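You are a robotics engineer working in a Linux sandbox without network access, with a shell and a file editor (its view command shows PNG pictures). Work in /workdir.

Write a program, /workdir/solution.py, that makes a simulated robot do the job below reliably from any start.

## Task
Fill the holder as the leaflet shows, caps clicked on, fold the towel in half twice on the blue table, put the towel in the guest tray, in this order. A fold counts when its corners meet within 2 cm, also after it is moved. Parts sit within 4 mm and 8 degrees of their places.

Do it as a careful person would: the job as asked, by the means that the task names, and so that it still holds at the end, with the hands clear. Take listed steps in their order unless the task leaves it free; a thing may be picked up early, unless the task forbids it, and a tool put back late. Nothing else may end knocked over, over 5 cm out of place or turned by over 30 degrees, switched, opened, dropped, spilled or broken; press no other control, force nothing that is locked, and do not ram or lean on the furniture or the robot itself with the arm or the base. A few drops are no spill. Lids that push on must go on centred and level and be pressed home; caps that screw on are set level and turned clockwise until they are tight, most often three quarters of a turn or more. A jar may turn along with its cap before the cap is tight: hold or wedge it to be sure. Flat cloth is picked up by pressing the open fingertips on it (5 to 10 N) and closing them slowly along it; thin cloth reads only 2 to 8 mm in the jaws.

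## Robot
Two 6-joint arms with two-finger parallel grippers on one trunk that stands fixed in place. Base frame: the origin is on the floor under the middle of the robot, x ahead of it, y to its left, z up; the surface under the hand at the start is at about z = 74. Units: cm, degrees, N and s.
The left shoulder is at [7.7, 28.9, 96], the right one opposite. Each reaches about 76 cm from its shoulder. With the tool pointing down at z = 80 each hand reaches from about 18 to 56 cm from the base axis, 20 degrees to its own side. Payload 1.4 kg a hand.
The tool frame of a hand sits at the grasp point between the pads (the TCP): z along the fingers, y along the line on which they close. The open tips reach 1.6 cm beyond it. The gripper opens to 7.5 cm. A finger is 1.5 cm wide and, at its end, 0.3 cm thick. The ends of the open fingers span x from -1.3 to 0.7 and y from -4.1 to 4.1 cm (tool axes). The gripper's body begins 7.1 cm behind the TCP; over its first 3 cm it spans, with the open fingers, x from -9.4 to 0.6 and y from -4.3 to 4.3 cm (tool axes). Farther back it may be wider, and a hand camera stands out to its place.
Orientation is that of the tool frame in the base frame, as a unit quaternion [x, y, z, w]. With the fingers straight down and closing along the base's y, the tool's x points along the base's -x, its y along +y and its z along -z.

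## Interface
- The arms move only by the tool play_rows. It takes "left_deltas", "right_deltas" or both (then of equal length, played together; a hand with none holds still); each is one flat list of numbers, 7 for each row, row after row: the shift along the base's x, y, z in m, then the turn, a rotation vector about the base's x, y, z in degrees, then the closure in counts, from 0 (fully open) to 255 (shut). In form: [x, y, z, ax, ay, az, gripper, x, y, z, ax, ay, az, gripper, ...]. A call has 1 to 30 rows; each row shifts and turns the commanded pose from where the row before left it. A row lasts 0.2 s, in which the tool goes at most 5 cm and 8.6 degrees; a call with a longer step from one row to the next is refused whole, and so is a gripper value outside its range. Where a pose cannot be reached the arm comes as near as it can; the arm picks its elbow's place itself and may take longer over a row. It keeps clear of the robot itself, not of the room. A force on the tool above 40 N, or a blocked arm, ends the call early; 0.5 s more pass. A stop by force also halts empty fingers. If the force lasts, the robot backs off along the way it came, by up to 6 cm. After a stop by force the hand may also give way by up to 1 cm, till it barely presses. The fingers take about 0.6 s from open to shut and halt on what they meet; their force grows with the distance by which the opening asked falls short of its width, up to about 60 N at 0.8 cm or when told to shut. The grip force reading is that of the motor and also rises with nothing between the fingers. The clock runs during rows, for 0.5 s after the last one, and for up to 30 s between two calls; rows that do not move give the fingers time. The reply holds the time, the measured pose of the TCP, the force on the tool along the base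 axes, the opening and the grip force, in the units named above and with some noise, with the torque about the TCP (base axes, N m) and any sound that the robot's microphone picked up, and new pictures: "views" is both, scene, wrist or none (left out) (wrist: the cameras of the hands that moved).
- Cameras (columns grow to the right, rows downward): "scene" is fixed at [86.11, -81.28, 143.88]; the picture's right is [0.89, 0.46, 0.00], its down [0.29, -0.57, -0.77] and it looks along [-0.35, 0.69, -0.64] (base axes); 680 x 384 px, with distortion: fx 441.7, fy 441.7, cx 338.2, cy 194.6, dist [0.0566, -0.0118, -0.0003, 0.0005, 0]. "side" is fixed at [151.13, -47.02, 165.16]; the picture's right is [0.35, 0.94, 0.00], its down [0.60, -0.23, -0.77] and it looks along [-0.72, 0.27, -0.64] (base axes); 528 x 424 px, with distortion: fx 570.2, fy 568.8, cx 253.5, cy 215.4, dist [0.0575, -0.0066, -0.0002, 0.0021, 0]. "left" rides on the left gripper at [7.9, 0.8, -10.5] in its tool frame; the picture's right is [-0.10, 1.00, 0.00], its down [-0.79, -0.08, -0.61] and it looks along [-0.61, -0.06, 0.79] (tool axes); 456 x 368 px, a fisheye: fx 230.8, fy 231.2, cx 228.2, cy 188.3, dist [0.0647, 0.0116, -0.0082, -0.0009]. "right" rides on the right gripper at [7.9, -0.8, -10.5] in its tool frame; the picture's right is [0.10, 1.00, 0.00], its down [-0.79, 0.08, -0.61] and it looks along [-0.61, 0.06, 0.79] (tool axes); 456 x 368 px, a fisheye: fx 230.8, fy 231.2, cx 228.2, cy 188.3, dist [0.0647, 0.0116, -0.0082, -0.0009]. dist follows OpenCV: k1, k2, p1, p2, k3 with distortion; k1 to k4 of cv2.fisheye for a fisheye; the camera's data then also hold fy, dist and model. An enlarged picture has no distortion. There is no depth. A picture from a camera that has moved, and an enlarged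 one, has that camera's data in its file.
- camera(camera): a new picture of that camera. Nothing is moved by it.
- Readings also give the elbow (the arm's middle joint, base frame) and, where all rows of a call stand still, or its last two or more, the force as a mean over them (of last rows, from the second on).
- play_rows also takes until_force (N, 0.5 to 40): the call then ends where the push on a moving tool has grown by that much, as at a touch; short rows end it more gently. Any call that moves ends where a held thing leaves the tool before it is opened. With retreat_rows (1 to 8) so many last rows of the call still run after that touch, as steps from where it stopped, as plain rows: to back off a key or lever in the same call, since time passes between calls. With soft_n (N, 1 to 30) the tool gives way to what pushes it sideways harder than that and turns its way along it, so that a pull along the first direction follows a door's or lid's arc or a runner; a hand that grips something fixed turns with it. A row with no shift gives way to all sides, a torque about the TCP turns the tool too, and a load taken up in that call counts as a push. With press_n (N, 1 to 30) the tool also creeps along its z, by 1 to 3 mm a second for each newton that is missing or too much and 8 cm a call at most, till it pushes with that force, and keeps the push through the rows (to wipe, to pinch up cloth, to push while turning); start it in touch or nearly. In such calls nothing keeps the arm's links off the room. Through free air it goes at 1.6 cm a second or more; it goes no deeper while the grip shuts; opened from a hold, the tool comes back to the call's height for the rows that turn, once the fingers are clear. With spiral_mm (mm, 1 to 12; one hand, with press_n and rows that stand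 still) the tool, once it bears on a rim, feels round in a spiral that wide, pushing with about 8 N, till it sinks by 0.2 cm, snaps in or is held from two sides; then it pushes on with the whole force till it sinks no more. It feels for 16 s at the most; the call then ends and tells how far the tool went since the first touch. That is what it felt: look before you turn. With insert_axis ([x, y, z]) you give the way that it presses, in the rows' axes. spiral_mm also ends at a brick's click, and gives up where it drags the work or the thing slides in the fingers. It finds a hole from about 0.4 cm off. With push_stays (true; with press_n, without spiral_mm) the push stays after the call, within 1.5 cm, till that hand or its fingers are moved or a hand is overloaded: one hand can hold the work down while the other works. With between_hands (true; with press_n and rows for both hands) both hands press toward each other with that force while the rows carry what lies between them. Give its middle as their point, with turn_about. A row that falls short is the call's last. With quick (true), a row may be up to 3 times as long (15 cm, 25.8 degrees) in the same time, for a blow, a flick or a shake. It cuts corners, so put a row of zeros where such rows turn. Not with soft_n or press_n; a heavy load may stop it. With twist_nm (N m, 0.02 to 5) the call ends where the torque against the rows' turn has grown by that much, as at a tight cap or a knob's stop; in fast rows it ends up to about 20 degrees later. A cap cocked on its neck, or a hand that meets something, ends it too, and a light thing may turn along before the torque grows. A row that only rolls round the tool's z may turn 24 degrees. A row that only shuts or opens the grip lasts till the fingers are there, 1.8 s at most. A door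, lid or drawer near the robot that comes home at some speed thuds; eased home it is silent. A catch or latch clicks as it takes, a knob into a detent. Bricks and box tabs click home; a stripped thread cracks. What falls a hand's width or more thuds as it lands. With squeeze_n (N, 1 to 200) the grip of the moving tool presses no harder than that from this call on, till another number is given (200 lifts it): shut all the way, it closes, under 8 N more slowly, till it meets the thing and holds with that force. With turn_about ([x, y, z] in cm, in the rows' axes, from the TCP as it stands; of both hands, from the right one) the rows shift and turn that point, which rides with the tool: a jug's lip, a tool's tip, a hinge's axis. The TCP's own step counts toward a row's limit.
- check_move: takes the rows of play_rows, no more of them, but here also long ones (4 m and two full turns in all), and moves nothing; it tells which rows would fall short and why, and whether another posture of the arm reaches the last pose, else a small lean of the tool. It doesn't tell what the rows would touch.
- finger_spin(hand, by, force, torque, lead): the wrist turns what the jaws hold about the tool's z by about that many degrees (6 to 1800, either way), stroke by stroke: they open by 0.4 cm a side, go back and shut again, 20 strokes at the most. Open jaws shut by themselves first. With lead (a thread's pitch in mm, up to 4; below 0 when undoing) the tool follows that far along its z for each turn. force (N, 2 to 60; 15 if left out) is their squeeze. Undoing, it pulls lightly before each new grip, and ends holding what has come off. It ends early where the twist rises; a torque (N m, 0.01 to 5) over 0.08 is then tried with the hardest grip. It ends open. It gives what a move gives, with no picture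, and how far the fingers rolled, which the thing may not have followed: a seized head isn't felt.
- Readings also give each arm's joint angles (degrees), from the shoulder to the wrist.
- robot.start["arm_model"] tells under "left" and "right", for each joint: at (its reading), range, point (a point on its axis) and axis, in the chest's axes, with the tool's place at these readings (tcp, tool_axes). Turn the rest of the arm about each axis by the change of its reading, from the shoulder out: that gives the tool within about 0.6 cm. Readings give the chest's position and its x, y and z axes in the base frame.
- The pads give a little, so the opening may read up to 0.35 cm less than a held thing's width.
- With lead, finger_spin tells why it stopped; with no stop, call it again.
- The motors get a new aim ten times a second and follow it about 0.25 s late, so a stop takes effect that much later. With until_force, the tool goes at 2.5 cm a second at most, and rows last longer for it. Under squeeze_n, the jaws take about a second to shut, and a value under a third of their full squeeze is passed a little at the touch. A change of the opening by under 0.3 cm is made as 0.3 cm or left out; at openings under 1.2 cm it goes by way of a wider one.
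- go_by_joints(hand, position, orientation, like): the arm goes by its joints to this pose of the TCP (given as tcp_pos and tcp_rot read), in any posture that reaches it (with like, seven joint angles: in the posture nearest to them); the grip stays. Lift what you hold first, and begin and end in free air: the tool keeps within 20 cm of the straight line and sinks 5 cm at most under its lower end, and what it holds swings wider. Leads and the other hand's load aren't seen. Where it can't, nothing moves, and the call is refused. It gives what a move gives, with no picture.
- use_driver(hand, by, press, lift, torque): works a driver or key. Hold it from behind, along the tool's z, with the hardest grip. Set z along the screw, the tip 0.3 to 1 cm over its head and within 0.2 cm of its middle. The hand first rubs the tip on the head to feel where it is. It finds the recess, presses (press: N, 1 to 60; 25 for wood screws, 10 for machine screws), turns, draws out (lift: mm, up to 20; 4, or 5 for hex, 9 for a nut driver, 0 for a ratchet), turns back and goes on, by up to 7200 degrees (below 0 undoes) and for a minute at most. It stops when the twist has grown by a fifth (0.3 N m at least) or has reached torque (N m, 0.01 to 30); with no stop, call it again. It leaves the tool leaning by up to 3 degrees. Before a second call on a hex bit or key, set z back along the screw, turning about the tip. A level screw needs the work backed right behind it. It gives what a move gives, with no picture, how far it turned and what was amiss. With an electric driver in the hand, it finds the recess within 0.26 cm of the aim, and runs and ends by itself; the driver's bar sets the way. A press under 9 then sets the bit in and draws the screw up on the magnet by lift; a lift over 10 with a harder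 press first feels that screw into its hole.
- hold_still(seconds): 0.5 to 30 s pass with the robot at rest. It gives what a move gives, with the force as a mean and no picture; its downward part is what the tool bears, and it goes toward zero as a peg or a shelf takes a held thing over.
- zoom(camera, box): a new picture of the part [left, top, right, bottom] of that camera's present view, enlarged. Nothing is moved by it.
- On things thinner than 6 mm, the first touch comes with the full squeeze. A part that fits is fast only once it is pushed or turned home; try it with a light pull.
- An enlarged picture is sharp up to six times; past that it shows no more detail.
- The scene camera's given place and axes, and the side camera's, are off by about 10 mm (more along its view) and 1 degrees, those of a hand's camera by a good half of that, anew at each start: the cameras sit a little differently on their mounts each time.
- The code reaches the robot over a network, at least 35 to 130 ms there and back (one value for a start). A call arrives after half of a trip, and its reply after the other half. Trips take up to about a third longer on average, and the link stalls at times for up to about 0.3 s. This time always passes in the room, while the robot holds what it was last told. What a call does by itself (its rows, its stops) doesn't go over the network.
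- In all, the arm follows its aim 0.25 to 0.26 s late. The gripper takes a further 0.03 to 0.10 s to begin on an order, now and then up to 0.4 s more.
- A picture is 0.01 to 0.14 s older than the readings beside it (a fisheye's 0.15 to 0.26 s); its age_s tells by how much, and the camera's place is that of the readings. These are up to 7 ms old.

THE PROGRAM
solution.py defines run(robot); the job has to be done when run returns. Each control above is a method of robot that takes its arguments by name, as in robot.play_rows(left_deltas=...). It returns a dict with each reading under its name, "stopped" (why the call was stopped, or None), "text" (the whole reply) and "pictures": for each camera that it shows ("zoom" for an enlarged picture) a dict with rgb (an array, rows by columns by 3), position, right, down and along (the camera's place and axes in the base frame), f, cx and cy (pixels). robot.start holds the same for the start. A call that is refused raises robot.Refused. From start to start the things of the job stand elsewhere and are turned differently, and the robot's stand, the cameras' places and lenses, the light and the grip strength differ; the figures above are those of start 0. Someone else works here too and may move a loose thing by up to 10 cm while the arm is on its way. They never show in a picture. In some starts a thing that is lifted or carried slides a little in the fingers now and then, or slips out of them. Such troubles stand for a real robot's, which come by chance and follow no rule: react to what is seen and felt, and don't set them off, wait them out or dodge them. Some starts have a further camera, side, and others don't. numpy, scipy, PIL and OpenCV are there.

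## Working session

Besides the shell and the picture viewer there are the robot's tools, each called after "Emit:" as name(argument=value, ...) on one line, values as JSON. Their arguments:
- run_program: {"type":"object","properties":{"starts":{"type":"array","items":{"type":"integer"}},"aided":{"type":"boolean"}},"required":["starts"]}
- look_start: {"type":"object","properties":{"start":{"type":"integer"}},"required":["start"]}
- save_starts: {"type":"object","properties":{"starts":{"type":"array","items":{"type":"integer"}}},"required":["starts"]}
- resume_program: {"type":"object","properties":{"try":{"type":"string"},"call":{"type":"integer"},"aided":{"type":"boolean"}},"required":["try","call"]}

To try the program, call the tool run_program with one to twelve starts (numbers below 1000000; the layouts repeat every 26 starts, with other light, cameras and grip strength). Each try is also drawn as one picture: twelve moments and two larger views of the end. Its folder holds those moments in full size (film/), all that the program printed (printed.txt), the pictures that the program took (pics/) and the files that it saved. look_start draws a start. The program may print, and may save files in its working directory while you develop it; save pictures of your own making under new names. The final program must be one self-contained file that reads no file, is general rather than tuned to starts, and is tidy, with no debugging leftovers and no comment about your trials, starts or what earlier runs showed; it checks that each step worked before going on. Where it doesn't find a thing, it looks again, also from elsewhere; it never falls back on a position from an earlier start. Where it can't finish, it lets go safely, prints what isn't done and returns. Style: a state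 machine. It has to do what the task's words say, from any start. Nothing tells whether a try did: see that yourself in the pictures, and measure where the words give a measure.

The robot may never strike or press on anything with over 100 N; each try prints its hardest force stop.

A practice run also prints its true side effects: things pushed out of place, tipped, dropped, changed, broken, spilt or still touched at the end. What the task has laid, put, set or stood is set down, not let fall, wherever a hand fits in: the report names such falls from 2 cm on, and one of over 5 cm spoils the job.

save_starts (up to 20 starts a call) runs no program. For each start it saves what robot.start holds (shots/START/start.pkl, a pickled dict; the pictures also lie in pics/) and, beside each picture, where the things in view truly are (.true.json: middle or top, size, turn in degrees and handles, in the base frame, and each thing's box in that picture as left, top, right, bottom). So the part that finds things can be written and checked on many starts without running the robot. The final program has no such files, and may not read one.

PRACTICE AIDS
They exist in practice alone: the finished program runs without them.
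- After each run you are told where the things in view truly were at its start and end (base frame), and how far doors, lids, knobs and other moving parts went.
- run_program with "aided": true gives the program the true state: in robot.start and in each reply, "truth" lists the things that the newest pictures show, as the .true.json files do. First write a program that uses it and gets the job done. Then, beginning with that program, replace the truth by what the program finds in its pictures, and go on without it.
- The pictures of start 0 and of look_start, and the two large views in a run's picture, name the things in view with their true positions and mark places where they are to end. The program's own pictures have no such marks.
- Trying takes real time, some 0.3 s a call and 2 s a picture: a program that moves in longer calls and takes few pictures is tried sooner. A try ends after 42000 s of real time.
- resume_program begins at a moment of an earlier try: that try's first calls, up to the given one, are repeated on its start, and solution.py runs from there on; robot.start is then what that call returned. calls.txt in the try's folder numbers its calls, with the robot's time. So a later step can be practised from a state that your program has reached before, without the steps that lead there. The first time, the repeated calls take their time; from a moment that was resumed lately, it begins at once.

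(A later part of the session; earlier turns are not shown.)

```bash
cd /workdir && cat src/i_folding.py
```

```text
# ---------------------------------------------------------------------------------------------
# Handling the towel
# ---------------------------------------------------------------------------------------------

SETBACKS = (0.3, 1.2)
FLIP_LEAN = 10
RETRY_LEANS = (0, 4, -4, 8)


def nip_of(arm):
    return place(arm.pose @ shift(NIP))


def holds_cloth(arm):
    return arm.load is None and arm.closure > 250 and arm.gap > 0.03 and arm.reading('finger_force') > 1.5


def sweep(paths, speed=3.0, held=True):
    """Leads the fingertips of one hand or both through their poses, in step."""
    ways = {arm: np.concatenate([[arm.command], arm.linkage.tool(arm.aim_for(np.array(poses)))]) @ shift(NIP)
            for arm, poses in paths.items()}
    steps = np.array([difference(way[:-1], way[1:]) for way in ways.values()])
    time = np.r_[0, np.cumsum(np.maximum(norm(steps[..., :3]) / speed, norm(steps[..., 3:]) / 7).max(0) + 1e-6)]
    moments = np.interp(eased(int(np.ceil(1.32 * time[-1]))) * time[-1], time, np.arange(len(time)))
    legs = np.minimum(moments.astype(int), len(time) - 2)
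    rows = {arm: arm.rows(np.concatenate([between(way[leg], way[leg + 1], [moment - leg]) for leg, moment in zip(legs, moments)])
                          @ shift(-NIP)) for arm, way in ways.items()}
    reply = next(iter(paths)).link.play(rows)
    if reply['stopped']:
        raise Trouble(f'the hands stopped: {reply["stopped"]}')
    if held and not all(map(holds_cloth, paths)):
        raise Trouble('the towel has slipped from the fingers')


def note_lag(arms):
    """The lag that friction has left will be much the same after a further move in the same direction."""
    for arm in arms:
        arm.lag = (arm.linkage.solve(arm.command)[0] - arm.reach(arm.pose)[0]).clip(-2 * PLAY, 2 * PLAY)


def sight_corner(arm, corner, layers, reach=2.5):
    seen = corner.fitted([arm.look()], layers, reach)
    if seen.score < FLAT - 0.15:
        raise Trouble('a corner of the towel does not lie as it did')
    return seen


class Pinch:
    """A hand that takes the hem beside a corner. It looks from the first pose and pinches in the stance of the second."""

    def __init__(self, arm, grip, corner, poses, facing=0):
        self.arm, self.grip, self.corner, self.facing, self.outlook = arm, grip, corner, facing, poses[0]
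        self.stance = inverse(corner.hem(facing).frames(grip.start)[1]) @ poses[1]
        self.poses = self.stray = None

    def aim(self):
        self.corner = sight_corner(self.arm, self.corner, self.grip.layers)

    def hover(self):
        """Brings the open fingertips just over the hem. After a miss the hand leans a little otherwise."""
        arm, grip = self.arm, self.grip
        arm.rise()
        arm.travel(self.outlook, grip.opening)
        self.aim()
        hem = self.corner.hem(self.facing)
        outer_finger = hem.frames(grip.outer_finger + (0, 0, 0, RETRY_LEANS[arm.misses % 4], 0))
        self.poses = outer_finger @ shift(np.outer(grip.gaps / 2, [0, -hem.side, 0])) @ self.stance
        arm.line(raised(self.poses[0], 4))
        arm.approach(raised(self.poses[0], 1.8))

    def pressing(self):
        """The rows that set the fingertips down and press, and those that close them slowly."""
        arm, grip = self.arm, self.grip
        touch = arm.bearing(self.poses[0], NIP, 0)
        poses = np.array([arm.bearing(pose, NIP, grip.press) for pose in self.poses])
        down = np.r_[between(arm.command, touch, [0, 0.4, 0.75, 1]), between(touch, poses[0], [0, 0.5, 1])]
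        return arm.rows(down), arm.rows(np.r_[poses, poses[[-1, -1]]], np.r_[grip.gaps[1:], 0, 0])

    def note_stray(self):
        """How far along the hem and outward the fingertips have come down beside their aim."""
        hem = self.corner.hem(self.facing)
        along, outward, _ = (nip_of(self.arm) - carry(self.poses[0], NIP)) @ hem.pose[:3, :3]
        self.stray = np.array([along, hem.side * outward, 0, 0, 0])


class TipPinch(Pinch):
    """A hand that takes the tip at which a course begins; a miss has pushed the hem in a little."""

    def __init__(self, course, footprint):
        super().__init__(course.arm, course.grip, course.hem, course.poses()[[2, 0]])
        self.footprint = footprint

    def aim(self):
        if self.poses is not None:
            self.corner = self.corner.moved(0, -0.7)
        elif not self.footprint.still_there(self.arm.look()):
            raise Trouble('the towel has been moved')


def take_hold(*pinches):
    link = pinches[0].arm.link
    for _ in range(3):
        for pinch in pinches:
            pinch.hover()
        arms = [pinch.arm for pinch in pinches]
        down, closing = zip(*(pinch.pressing() for pinch in pinches))
        if link.play(dict(zip(arms, down)), squeeze_n=pinches[0].grip.squeeze)['stopped']:
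            raise Trouble('the fingers have met something on their way down')
        for pinch in pinches:
            pinch.note_stray()
        if link.play(dict(zip(arms, closing)))['stopped']:
            link.play({arm: [[0, 0, 0, 0, 0, 0, 255]] for arm in arms})
        for arm in arms:
            arm.misses = 0 if holds_cloth(arm) else arm.misses + 1
        pinches = [pinch for pinch in pinches if pinch.arm.misses]
        if not pinches:
            return
        for pinch in pinches:
            pinch.arm.grip(1.5)
    raise Trouble('the fingers have missed the towel')


def release(arms, opening=3.0, ways_out=None):
    """Opens slowly, so that the hem unbends, draws the fingers out from under it and goes up."""
    arms[0].link.play({arm: np.c_[np.zeros((6, 6)), np.linspace(arm.closure, closure_for(opening), 7)[1:]] for arm in arms})
    if ways_out:
        sweep(dict(zip(arms, ways_out)), 1.0, held=False)
    for arm in arms:
        arm.rise(1.5)


def stretch(arms):
    """Draws the hands apart till the towel is taut between them, and eases off. Gives their distance."""
    left, right = arms
    way = unit((nip_of(left) - nip_of(right)) * (1, 1, 0))

    def widen(by):
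        left.link.play({arm: [np.r_[way * by / 400 * arm.linkage.side, 0, 0, 0, 255]] * 2 for arm in arms})
        return norm(nip_of(left) - nip_of(right))

    spans = [0, widen(1.5)]
    while spans[-1] - spans[-2] > 0.8 and spans[-1] < DIAGONAL - 3:
        spans.append(widen(1.5))
    if not all(map(holds_cloth, arms)):
        raise Trouble('the towel has slipped from the fingers')
    return spans[-1] - 0.3


def spread_out(courses, footprint, site, depth):
    take_hold(*(TipPinch(course, footprint) for course in courses))
    sweep({course.arm: course.poses()[1:] for course in courses})
    lay_out(courses, site, depth)


def lay_out(holds, site, depth):
    """Draws the towel taut as it hangs at the end of these courses, and lays it out away from the robot."""
    arms = [hold.arm for hold in holds]
    courses = plan_laying(holds, site, depth, stretch(arms))
    sweep({course.arm: course.poses()[:1] for course in courses})
    sweep({course.arm: course.poses()[1:] for course in courses}, 2.5)
    release(arms)


def shake_out(course, footprint):
    """Lets the towel hang from one hand, which untangles it, and lays it down at full length."""
    arm, poses = course.arm, course.poses()
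    arm.other.park()
    take_hold(TipPinch(course, footprint))
    sweep({arm: poses[1:7]}, 4)
    sweep({arm: poses[7:]})
    release([arm])


def fold_lengthwise(courses, corners, site, flap_side):
    """Hangs the towel from the ends of a long edge, lays half of it down and sets these corners on the lower ones.

    The upper half will run on the inside of the second fold, so it is set back a little from the flap's end.
    Gives the middle of the strip's open side; if the lower edge does not come to lie flat, the towel is left hanging.
    """
    arms = [course.arm for course in courses]
    pinches = [Pinch(course.arm, HEM_GRIP, corner, course.poses(), course.facing) for course, corner in zip(courses, corners)]
    take_hold(*pinches)
    sweep({course.arm: course.poses()[2:len(PEEL) + 1] for course in courses})
    lower = Corner.pair(site, LONG + 0.6)

    def follow(rows, speed, setbacks=SETBACKS):
        ends = [corner.moved(0, -setback) for corner, setback in zip(lower, setbacks[::-flap_side])]
        sweep({course.arm: hem_course(course.arm, course.facing, (end, rows + pinch.stray)).poses(course.costs.argmin())
               for course, pinch, end in zip(courses, pinches, ends)}, speed)

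    follow(FIRST_FOLD[:-4], 2, (0, 0))
    for look in range(4):
        seen = [corner.fitted([arm.look()], 1, 4 if look else 6, 20) for arm, corner in zip(arms, lower)]
        length = norm(seen[0].point - seen[1].point)
        if min(corner.score for corner in seen) < FLAT - 0.1 or abs(length - LONG) > 1.5:
            follow(FIRST_FOLD[[-7, -9, 0]], 2)
            return None
        expected, lower = lower, Corner.pair(edge_between(*seen), length)
        if look and max(norm(corner.point - before.point) for corner, before in zip(lower, expected)) < 1:
            break
        follow(FIRST_FOLD[[-4]], 1.5, (0, 0))
    follow(FIRST_FOLD[-3:-1], 1.5)
    note_lag(arms)
    follow(FIRST_FOLD[-1:], 1)
    release(arms)
    return edge_between(*lower)


def fold_across(arms, flap, end):
    """Flips one end of the strip onto the other; half way, the hand looks where that one lies by now."""
    course = cheapest(Course.along(arm, STRIP_GRIP.opening, (flap, SECOND_FOLD)) for arm in arms)
    arm, pinch = course.arm, Pinch(course.arm, STRIP_GRIP, flap, course.poses())
    arm.other.park()
    take_hold(pinch)

    def arc_to(corner):
        arc = SECOND_FOLD[2:]
        from_flap, to_end = pinch.corner.frames(arc), Corner(corner.pose, flap.side).moved(0, LONG).frames(arc + pinch.stray * (1, -1, 0, 0, 0))
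        shares = np.linspace(0, 1.1, len(arc)).clip(0, 1)
        frames = np.concatenate([between(a, b, [share]) for a, b, share in zip(from_flap, to_end, shares)])
        way = Course(arm, frames @ turn(0, flap.side * FLIP_LEAN * shares), arc[:, 4], 3, leans=flap.side * LEANS[2:])
        return way.poses(course.costs.argmin())

    sweep({arm: arc_to(end)[:7]}, 2.5)
    end = sight_corner(arm, end, 2, 4)
    poses = arc_to(end)
    sweep({arm: poses[7:-2]}, 2)
    note_lag([arm])
    sweep({arm: poses[-2:-1]}, 1.5)
    release([arm], 3.0, [poses[-1:]])


def take_stack(arms, corner):
    """Lifts the folded towel by the end with its corners. Gives the arm and its stance."""
    courses = [Course.along(arm, STACK_GRIP.opening, (corner, LIFT_STACK)) for arm in arms]
    costs = np.array([course.costs + Berth(course.arm, corner.side).costs for course in courses])
    index, stance = np.unravel_index(costs.argmin(), costs.shape)
    if np.isinf(costs.min()):
        raise Trouble('no arm reaches from the towel to the tray')
    arm, poses = arms[index], courses[index].poses(stance)
    arm.other.park()
    take_hold(Pinch(arm, STACK_GRIP, corner, poses))
    sweep({arm: poses[2:]})
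    return arm, stance


def lay_stack(arm, side, stance):
    """Swings the hanging stack over the tray and lays it in. Gives the heading of its short edges."""
    scene = arm.scene
    for _ in range(3):
        poses = Berth(arm, side).poses(stance)
        sweep({arm: swing_to(arm, poses[0])})
        if not scene.tray_moved([arm.look()] + fixed_views(arm.link, scene)):
            break
    sweep({arm: poses[1:]}, 2)
    release([arm], 4.0)
    return azimuth(poses[-1][:3, 1]) - 90


def put_down(arms):
    """Brings whatever the hands still hold well over the table, lowers it as far as there is room, and lets go of it."""
    paths = {}
    for arm in arms:
        height = max(0, (load_foot(arm)[2] if arm.load else nip_of(arm)[2] - 3) - TABLE_Z)
        inward = np.clip(17 - arm.scene.inset(nip_of(arm)), 0, 2 * height) * arm.scene.table[:3, 1]
        paths[arm] = [arm.pose]
        for step in (inward * (arm.load is None), -height * UP):
            way = shift(np.linspace(0, step, 24)) @ paths[arm][-1]
            paths[arm].append(way[np.argmin(np.r_[np.isfinite(effort(arm, way[1:], 3.5)), False])])
    sweep(paths, held=False)
    for arm in arms:
        arm.load = None
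    release(arms, 4.2)
```

```bash
cd /workdir && cat src/h_strokes.py
```

```text
# ---------------------------------------------------------------------------------------------
# Planning the ways of the towel
# ---------------------------------------------------------------------------------------------

NIP = np.array([0.2, 0.0, 1.6])
TILTS = np.arange(-25, 76, 7.5)
SWIVELS_ON_CLOTH = np.arange(-60, 61, 20)
LEANS = np.array([-20, -10, 0, 12, 24, 36, 48])
# Degrees by which the hand's stance may stray: while the cloth lies, while it bends and while it hangs.
FIRM, EASY, FREE = 5, 20, 35
DEAR = 10


class EdgeGrip:
    """A pinch across an edge: one fingertip bears on the cloth, the other sweeps the hem up against it."""

    def __init__(self, layers, along, opening, lean, press=5.0, clear=1.0, floor=-0.3, squeeze=200):
        self.layers, self.along, self.opening, self.press, self.clear = layers, along, opening, press, clear
        self.hem, self.gaps = opening - clear, np.linspace(opening, 1 + 0.3 * layers, 8)
        leans = np.minimum(np.degrees(np.arcsin(0.43 * layers / (self.gaps + 0.3))), lean)
        self.leans, self.squeeze = leans[[0, -1]], squeeze
        self.outer_finger = stroke(along, self.gaps - self.hem, floor, leans, 0)
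        self.start = np.array([[min(3.5, along + 2), -1, 10, leans[0], EASY], [along, -self.hem, 0, leans[-1], FIRM]])


def stroke(along, outward, height, lean, give):
    """A way for the fingertips in the axes of a corner."""
    return np.stack(np.broadcast_arrays(along, outward, height, lean, give), -1).astype(float)


def drawn(sunk, drag, scale):
    """How far the hand has gone ahead once it has sunk so far: it first draws the hanging end straight."""
    return np.maximum(sunk, 0) + drag * (1 - np.exp(-np.maximum(sunk + 1, 0) / scale))


def first_fold_strokes(grip):
    """Peeling the towel up, laying its lower half away from the robot, and bringing the upper half back."""
    sunk, angles = np.array([-4, -2, -0.5, 1, 2.5, 5, 8, 11]), np.radians([90, 70, 55, 35, 20, 0])
    radius, lean = 12.25 - grip.hem, grip.leans[1]
    peel = stroke(0, -grip.hem - np.array([1, 4]), [6, 14], lean, 10)
    lay = stroke(0, -np.minimum(drawn(sunk + 1, 4.5, 2), 14.5), SHORT - grip.hem - sunk, lean, 10)
    arc = stroke(0, radius * np.cos(angles) - 12.25, 1.7 + 0.9 * radius * np.sin(angles), lean, [10] * 5 + [FIRM])
    return np.r_[grip.start, peel], np.r_[lay, arc]


def second_fold_stroke(grip):
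    """The pinch, an arc to the strip's other end, and the way out from under the hem."""
    angles, radius = np.radians(np.arange(18, 181, 18)), LONG / 2 - grip.hem + 0.2
    shares = (1 - np.cos(angles)) / 2
    arc = stroke(grip.along, -grip.hem - 2 * radius * shares, 2.8 * shares + 0.8 * radius * np.sin(angles),
                 np.linspace(grip.leans[1], 5, 10), [EASY] * 9 + [15])
    return np.r_[grip.start, arc, arc[-1:] + (0, -2.5, 3.5, 0, 0)]


def carry_strokes(grip):
    """Lifting the stack by its corners, and laying it down with the crease first."""
    sunk = np.array([-4, 0, 1.5, 3.5, 6, 10, 14, 17.7])
    ahead, aside = 0.85 * drawn(sunk, 4.7, 4), np.interp(sunk, (2, 17.7), (1.6 * (6.7 - grip.along), 0))
    lift = stroke(grip.along + aside[0] * np.array([0, 0.1, 0.3, 0.6]), -grip.hem - np.array([1, 4, 9, 13]), [5, 11, 17, 23],
                  grip.leans[1], [10, 15, EASY, EASY])
    lay = stroke(grip.along + aside, ahead - ahead[-1] - 3.2, 19 - sunk, np.linspace(35, grip.leans[1], 8), [EASY] + [8] * 6 + [FIRM])
    return np.r_[grip.start, lift], lay


SHEET_GRIP = EdgeGrip(1, 2.0, 4.2, 15)
HEM_GRIP = EdgeGrip(1, 0, 3.5, 15)
STRIP_GRIP = EdgeGrip(2, 6.5, 5.0, 22)
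STACK_GRIP = EdgeGrip(4, 5.0, 7.0, 30, 7.0)
PEEL, FIRST_FOLD = first_fold_strokes(HEM_GRIP)
SECOND_FOLD = second_fold_stroke(STRIP_GRIP)
LIFT_STACK, LAY_STACK = carry_strokes(STACK_GRIP)


def effort(arm, poses, opening):
    """How awkward poses are for an arm: without end where they are out of reach or something is in the way."""
    angles, slack = arm.reach(poses)
    cost, near = np.full(slack.shape, np.inf), slack > 1
    centres, radii = arm.balls(angles[near], opening)
    over_table = np.where(radii > 1.3, centres[..., 2] - TABLE_Z - 1.5, 9)
    room = (np.minimum(arm.scene.gap(centres, hollow=True), over_table) - radii) * np.where(radii < 0.7, 2.5, 1)
    room = np.minimum(room.min(-1), arm.body_room(angles[near], opening))
    cost[near] = np.where(room > 0.3, 8 / np.minimum(slack[near], 16) + 1 / np.clip(room, 0.3, 3), np.inf)
    return cost


class Course:
    """An arm's way through frames for its fingertips, priced for each stance (tilt) of the hand.

    At each frame the hand may tilt and swivel from that stance by about the degrees given, and lean more or less.
    """

    def __init__(self, arm, frames, give, opening, swivels=(0,), leans=(0,)):
        stances, choices = grid([0], TILTS), grid(swivels, TILTS, leans)
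        holds = turn(0, -choices[:, 2]) @ tool_pose(0 * UP, *choices[:, :2].T) @ shift(-NIP)
        self.options = frames[..., None, :, :] @ holds
        straying = (norm(stances[:, None] - choices[:, :2]) / np.reshape(give, (-1, 1, 1))) ** 2
        leaning = (choices[:, 2] / np.where(place(frames)[..., 2:] > TABLE_Z + 1, 30, 3)) ** 2
        cost = (effort(arm, self.options, opening) + leaning)[..., None, :] + straying
        self.picks, cost = cost.argmin(-1), cost.min(-1)
        self.costs = cost.mean(-2) + 0.3 * cost.max(-2) + abs(TILTS - 10) / 40
        self.arm, self.cost = arm, self.costs.min(-1)

    @classmethod
    def along(cls, arm, opening, *parts, **freedom):
        """The course for strokes, each given with its corner."""
        frames = np.concatenate([corner.frames(rows) for corner, rows in parts], -3)
        return cls(arm, frames, np.concatenate([rows[:, 4] for _, rows in parts]), opening, **freedom)

    def poses(self, stance=None):
        stance = self.costs.argmin() if stance is None else stance
        if np.isinf(self.costs[stance]):
            raise Trouble(f'the {self.arm.hand} arm has no way with the towel')
        return self.options[np.arange(len(self.options)), self.picks[:, stance]]


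def hem_course(arm, facing, *parts, leans=LEANS):
    """The course of a hand that holds the long edge beside a corner; each stroke is given with its corner."""
    course = Course.along(arm, HEM_GRIP.opening, *[(corner.hem(facing), rows) for corner, rows in parts], leans=facing * leans)
    course.facing = facing
    return course


def hanging_course(arm, facing, frames, give=FREE, pinches=np.empty((0, 4, 4)), opening=3.0):
    """A course on which the towel hangs from a hand that faces left (1), right (-1) or about ahead (0)."""
    freedom = dict(leans=facing * LEANS) if facing else dict(swivels=SWIVELS_ON_CLOTH)
    gives = [FIRM, 10, EASY][:len(pinches)] + [EASY if facing else give] * len(frames)
    course = Course(arm, np.r_[pinches, frames @ turn(2, 90 * facing) @ turn(0, -12 * facing)], gives, opening, **freedom)
    course.facing = facing
    return course


def cheapest(courses):
    return min(courses, key=lambda course: course.cost)


def apart(courses):
    """The least distance between the two arms along their courses."""
    (left, left_radii), (right, right_radii) = (course.arm.balls(course.arm.reach(course.poses())[0], 3.5) for course in courses)
    return (norm(left[:, :, None] - right[:, None]) - left_radii[:, None] - right_radii).min()


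def room_round(scene, frames, length, depth):
    cloth = carry(frames, grid(np.linspace(0, depth, 6), np.linspace(-0.5, 0.5, 13) * length, [1]))
    return np.minimum(scene.gap(cloth), scene.inset(cloth) - 1.5).min(-1)


def sites(scene, length, depth):
    """Free rectangles on the table, as the middles of their near sides, and the room round them."""
    along, inset, yaw = grid(np.arange(-33, 25, 3), np.arange(4, 17, 1.5), [-16, -8, 0, 8, 16]).T
    along = along + carry(inverse(scene.table), place(scene.holder))[0]
    frames = scene.table @ shift(np.c_[along, inset, 0 * yaw]) @ turn(2, 90 + yaw)
    room = room_round(scene, frames, length, depth)
    return frames[room > 1.5], room[room > 1.5]


class Berth:
    """An arm's ways of laying a stack in the tray: with its corners at either end, and a little askew if need be."""

    def __init__(self, arm, side):
        end, skew, aside, along = grid([0, 180], np.arange(-24, 25, 8), np.arange(-2.4, 2.5, 1.2), [-1.5, 0, 1.5]).T
        frames = (arm.scene.tray @ turn(2, end) @ shift(np.c_[aside, along, 0 * end]) @ turn(2, skew)
                  @ shift([-SHORT / 4 - 0.7, side * LONG / 4, 0]))
        sideways = abs(skew) / 6 + abs(aside)
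        for allowed in (1.4, 2.8, 4.1):
            fits = sideways < allowed
            self.courses = [Course.along(arm, 4, (Corner(frame, side), LAY_STACK), leans=side * LEANS) for frame in frames[fits]]
            costs = np.array([course.costs for course in self.courses]) + (0.6 * sideways ** 2 + abs(along) / 3)[fits, None]
            if costs.min() < DEAR or norm(place(arm.scene.tray) - arm.linkage.base) > 85:
                break
        self.picks, self.costs = costs.argmin(0), costs.min(0)

    def poses(self, stance):
        return self.courses[self.picks[stance]].poses(stance)


def swing_to(arm, goal):
    """The way to a pose on which the hanging stack keeps off the bottles: the arm draws in or rises if need be."""
    shares, ways = np.linspace(0, 1, 13)[1:, None], []
    for delay, inward, lift in grid([1, 3], [0, 6, 12], [0, 4, 8]):
        angles = arm.angles + (arm.reach(goal)[0] - arm.angles) * shares ** (1, delay, delay, delay, 1, 1)
        poses = arm.drift @ arm.calibration.true_links(arm.hand, angles)[:, 6]
        poses = shift((lift * UP - inward * level(arm.heading_to(place(poses)))) * np.sin(np.pi * shares)) @ poses
        hem = place(poses @ shift(NIP))[:, None] + np.r_[4.5 * CIRCLE, 9 * CIRCLE] - (LONG / 2 + 1) * UP
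        room = box_gap(arm.scene.holder, (-13, -1.7, -20), (13, 1.7, CEILING - TABLE_Z), hem).min(1)
        ways.append((effort(arm, poses, 1.5).clip(0, 50).max() + (delay + inward + lift) / 12 - room.clip(-9, 2.5).sum(), poses))
    return min(ways, key=lambda way: way[0])[1]


def hem_costs(arms, edges, rows, leans=LEANS[2::2]):
    """What a stroke costs both arms from the ends of each of these long edges."""
    return sum(np.min([hem_course(arm, facing, (corner, rows), leans=leans).cost for facing in (1, -1)], 0)
               for arm, corner in zip(arms, Corner.pair(edges)))


def folding_site(arms):
    """Where the strip's open side should lie so that all that follows is in reach, and the side of its flap."""
    frames, room = sites(arms[0].scene, LONG + 2, SHORT / 2 + 0.5)
    first = 12 / np.minimum(room, 6) + hem_costs(arms, frames, FIRST_FOLD[[-1]])
    near = first < first.min() + DEAR
    frames, first = frames[near], 12 / np.minimum(room[near], 6) + hem_costs(arms, frames[near], FIRST_FOLD[[0, 7, -1]])
    frames, first = frames[np.isfinite(first)], first[np.isfinite(first)]
    ends, plans = Corner.pair(frames), []
    for flap, end in (ends, ends[::-1]):
        berths = {arm: Berth(arm, end.side).costs for arm in arms}
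        carries = [(Course.along(arm, STACK_GRIP.opening, (end, LIFT_STACK[[1, -1]])).costs + berth).min(-1)
                   for arm, berth in berths.items() if np.isfinite(berth).any()]
        cost = first + np.min(carries, 0, initial=np.inf)
        for index in np.argsort(cost)[:min(40, np.isfinite(cost).sum())]:
            flips = (Corner(flap.pose[index] @ shift([(0, 0, 0), (-2, 0, 0)]), flap.side), SECOND_FOLD[1::2])
            second = np.min([Course.along(arm, STRIP_GRIP.opening, flips).cost for arm in arms], 0).clip(0, (np.inf, DEAR)).mean()
            plans.append((cost[index] + second, index, flap.side))
    cost, index, side = min(plans, default=(np.inf, 0, 0))
    if np.isinf(cost):
        raise Trouble('there is no place to fold the towel')
    return frames[index], side


def spreading_stroke(height, depth):
    """Laying the towel from two hands, away from the robot, with its lower edge drawn flat."""
    sunk = np.r_[-2, 0, 1.5, np.linspace(4, height - 4.5, 4)]
    return stroke(np.minimum(drawn(sunk, 6, 2) - 1.5, depth - 2), 0, height - 2 - sunk, 0, FREE)


def spreading_site(arms):
    """The place where the towel can be laid out deepest with its near corners easy to pinch, and that depth."""
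    scene, (frames, _) = arms[0].scene, sites(arms[0].scene, LONG + 4, 16)
    pinches = sum(hem_costs(arms, frames @ shift(stray), PEEL[:2], LEANS[2:3]) for stray in ((-2, 1, 0), (3, -1, 0))) / 2
    near = pinches < pinches.min() + DEAR
    frames, pinches, plans = frames[near], pinches[near], []
    for depth in (26, 24, 22, 19, 16):
        room = room_round(scene, frames, LONG + 4, depth)
        for index in np.flatnonzero(room > 1.5):
            plans.append((pinches[index] + 6 / min(room[index], 4) - depth / 2.5, index, depth))
    for _, index, depth in sorted(plans):
        strokes = [corner.frames(spreading_stroke(29, depth)) for corner in Corner.pair(frames[index], LONG - 2)]
        if all(hanging_course(arm, 0, way).cost < 5 for arm, way in zip(arms, strokes)):
            return frames[index], depth
    raise Trouble('there is no place to spread the towel')


def feasible(courses):
    return all(course.cost < DEAR for course in courses) and apart(courses) > 2


def plan_fold(arms, footprint, tips, site, least):
    """Both arms' courses for the first fold and the corners they start from, if a long edge lies flat."""
    for pair in permutations([tip for tip in tips if tip.flat and tip.corner.score > least], 2):
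        left, right = corners = [tip.corner for tip in pair]
        in_line = max(left.points_to(right.point), right.points_to(left.point)) < 30
        if left.side > right.side and in_line and footprint.promise(*pair) > 2:
            courses = [cheapest(hem_course(arm, facing, (corner, PEEL), (end, FIRST_FOLD)) for facing in (1, -1))
                       for arm, corner, end in zip(arms, corners, Corner.pair(site))]
            if feasible(courses):
                return courses, corners
    return None


def course_from(arm, tip, frames, give, other=None):
    """The easiest course that begins with a pinch at a tip of the towel and goes on through these frames.

    The towel hangs smoothest from a pinch across the edge that leads to the other hand's tip.
    """
    def side_for(heading):
        return 1 if wrap(heading - azimuth(frames[0, :3, 0])) > 0 else -1

    def way(grip, nip, outward, price):
        side = side_for(outward)
        return grip, Corner(flat_pose(*nip[:2], outward - 90 * side) @ shift([-grip.along, side * grip.hem, 0]), side), 0, price

    corner = tip.corner
    ways = [way(STRIP_GRIP, tip.point - STRIP_GRIP.hem * level(tip.outward), tip.outward + swing, 2 + abs(swing) / 25)
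            for swing in (0, -25, 25, -50, 50)]
    if tip.flat:
        ways.append(way(SHEET_GRIP, place(corner.frames(SHEET_GRIP.start)[1]), corner.heading + 90 * corner.side, 1.5))
    if tip.flat and other and corner.points_to(other.point) < 20:
        ways += [(HEM_GRIP, hem, side_for(hem.heading), -1) for hem in map(corner.hem, (1, -1))]
    courses = []
    for grip, hem, facing, price in ways:
        pinches = raised(hem.frames(grip.start)[1], np.array([0, 4, 10.5]))
        course = hanging_course(arm, facing, frames, give, pinches, grip.opening + 2)
        fingers = place(hem.frames(stroke(grip.along, np.linspace(-grip.hem, grip.clear, 6), 0, 0, 0)))
        astride_rim = abs(arm.scene.within_tray(fingers)).min() < 1.5
        course.grip, course.hem, course.cost = grip, hem, course.cost + price + DEAR * astride_rim
        courses.append(course)
    return cheapest(courses)


def plan_spread(arms, tips, site):
    """Both arms' courses from a pinch at two tips of the towel to where it hangs over the site."""
    tips = sorted(tips, key=lambda tip: -tip.point @ site[:3, 1])
    middles = raised(between(edge_between(*tips), site @ shift([-1.5, 0, 0]), [0.1, 0.3, 0.55, 0.8, 1]),
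                     np.array([17, 23, 27, 29, 29]))
    ends = Corner.pair(middles, norm(tips[0].point - tips[1].point) - 8)
    courses = [course_from(arm, tip, end.pose, FREE, other) for arm, tip, other, end in zip(arms, tips, tips[::-1], ends)]
    return courses if feasible(courses) else None


def plan_laying(holds, site, depth, span):
    """Courses that lay the hanging towel out: from lower down, less deep or to one side if need be."""
    height = np.clip(LONG * SHORT / (span + 3) + 3, 27, 37)
    changes = grid([0, 2, 5], [0, 4, 8, 12], [0, 3, -3, 7, -7])
    for lower, shorter, aside in changes[np.argsort(abs(changes) @ (2, 1, 0.7))]:
        ends = Corner.pair(site @ shift([0, aside, 0]), span)
        courses = [hanging_course(hold.arm, hold.facing, end.frames(spreading_stroke(height - lower, depth - shorter)))
                   for hold, end in zip(holds, ends)]
        if all(course.cost < DEAR for course in courses):
            return courses
    raise Trouble('there is no room to lay the towel out')


def shaking_course(arm, tip, start, end):
    """From a pinch up to where the towel hangs free, and down a slope that lays it out."""
    shares = np.array([(0.1, 0.1, 0.45), (0.3, 0.3, 0.68), (0.65, 0.65, 0.88), (1, 1, 1)])
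    nip = tip.point - 3 * level(tip.outward)
    points = np.r_[nip + (start - nip) * shares, np.linspace(start, end, 7)[1:]]
    return course_from(arm, tip, shift(points) @ turn(2, arm.heading_to(points)), 60)


def plan_shake(arms, tips, lanes):
    """The easiest course that hangs the towel from one of its tips, the first if it can be, and lays it in a lane."""
    for tip in tips:
        for height in (48, 43, 38):
            course = cheapest(shaking_course(arm, tip, start + height * UP, end + 2 * UP)
                              for arm in arms for lane in lanes for start, end in (lane, lane[::-1]))
            if course.cost < DEAR:
                return course
    raise Trouble('no tip of the towel is within reach')
```

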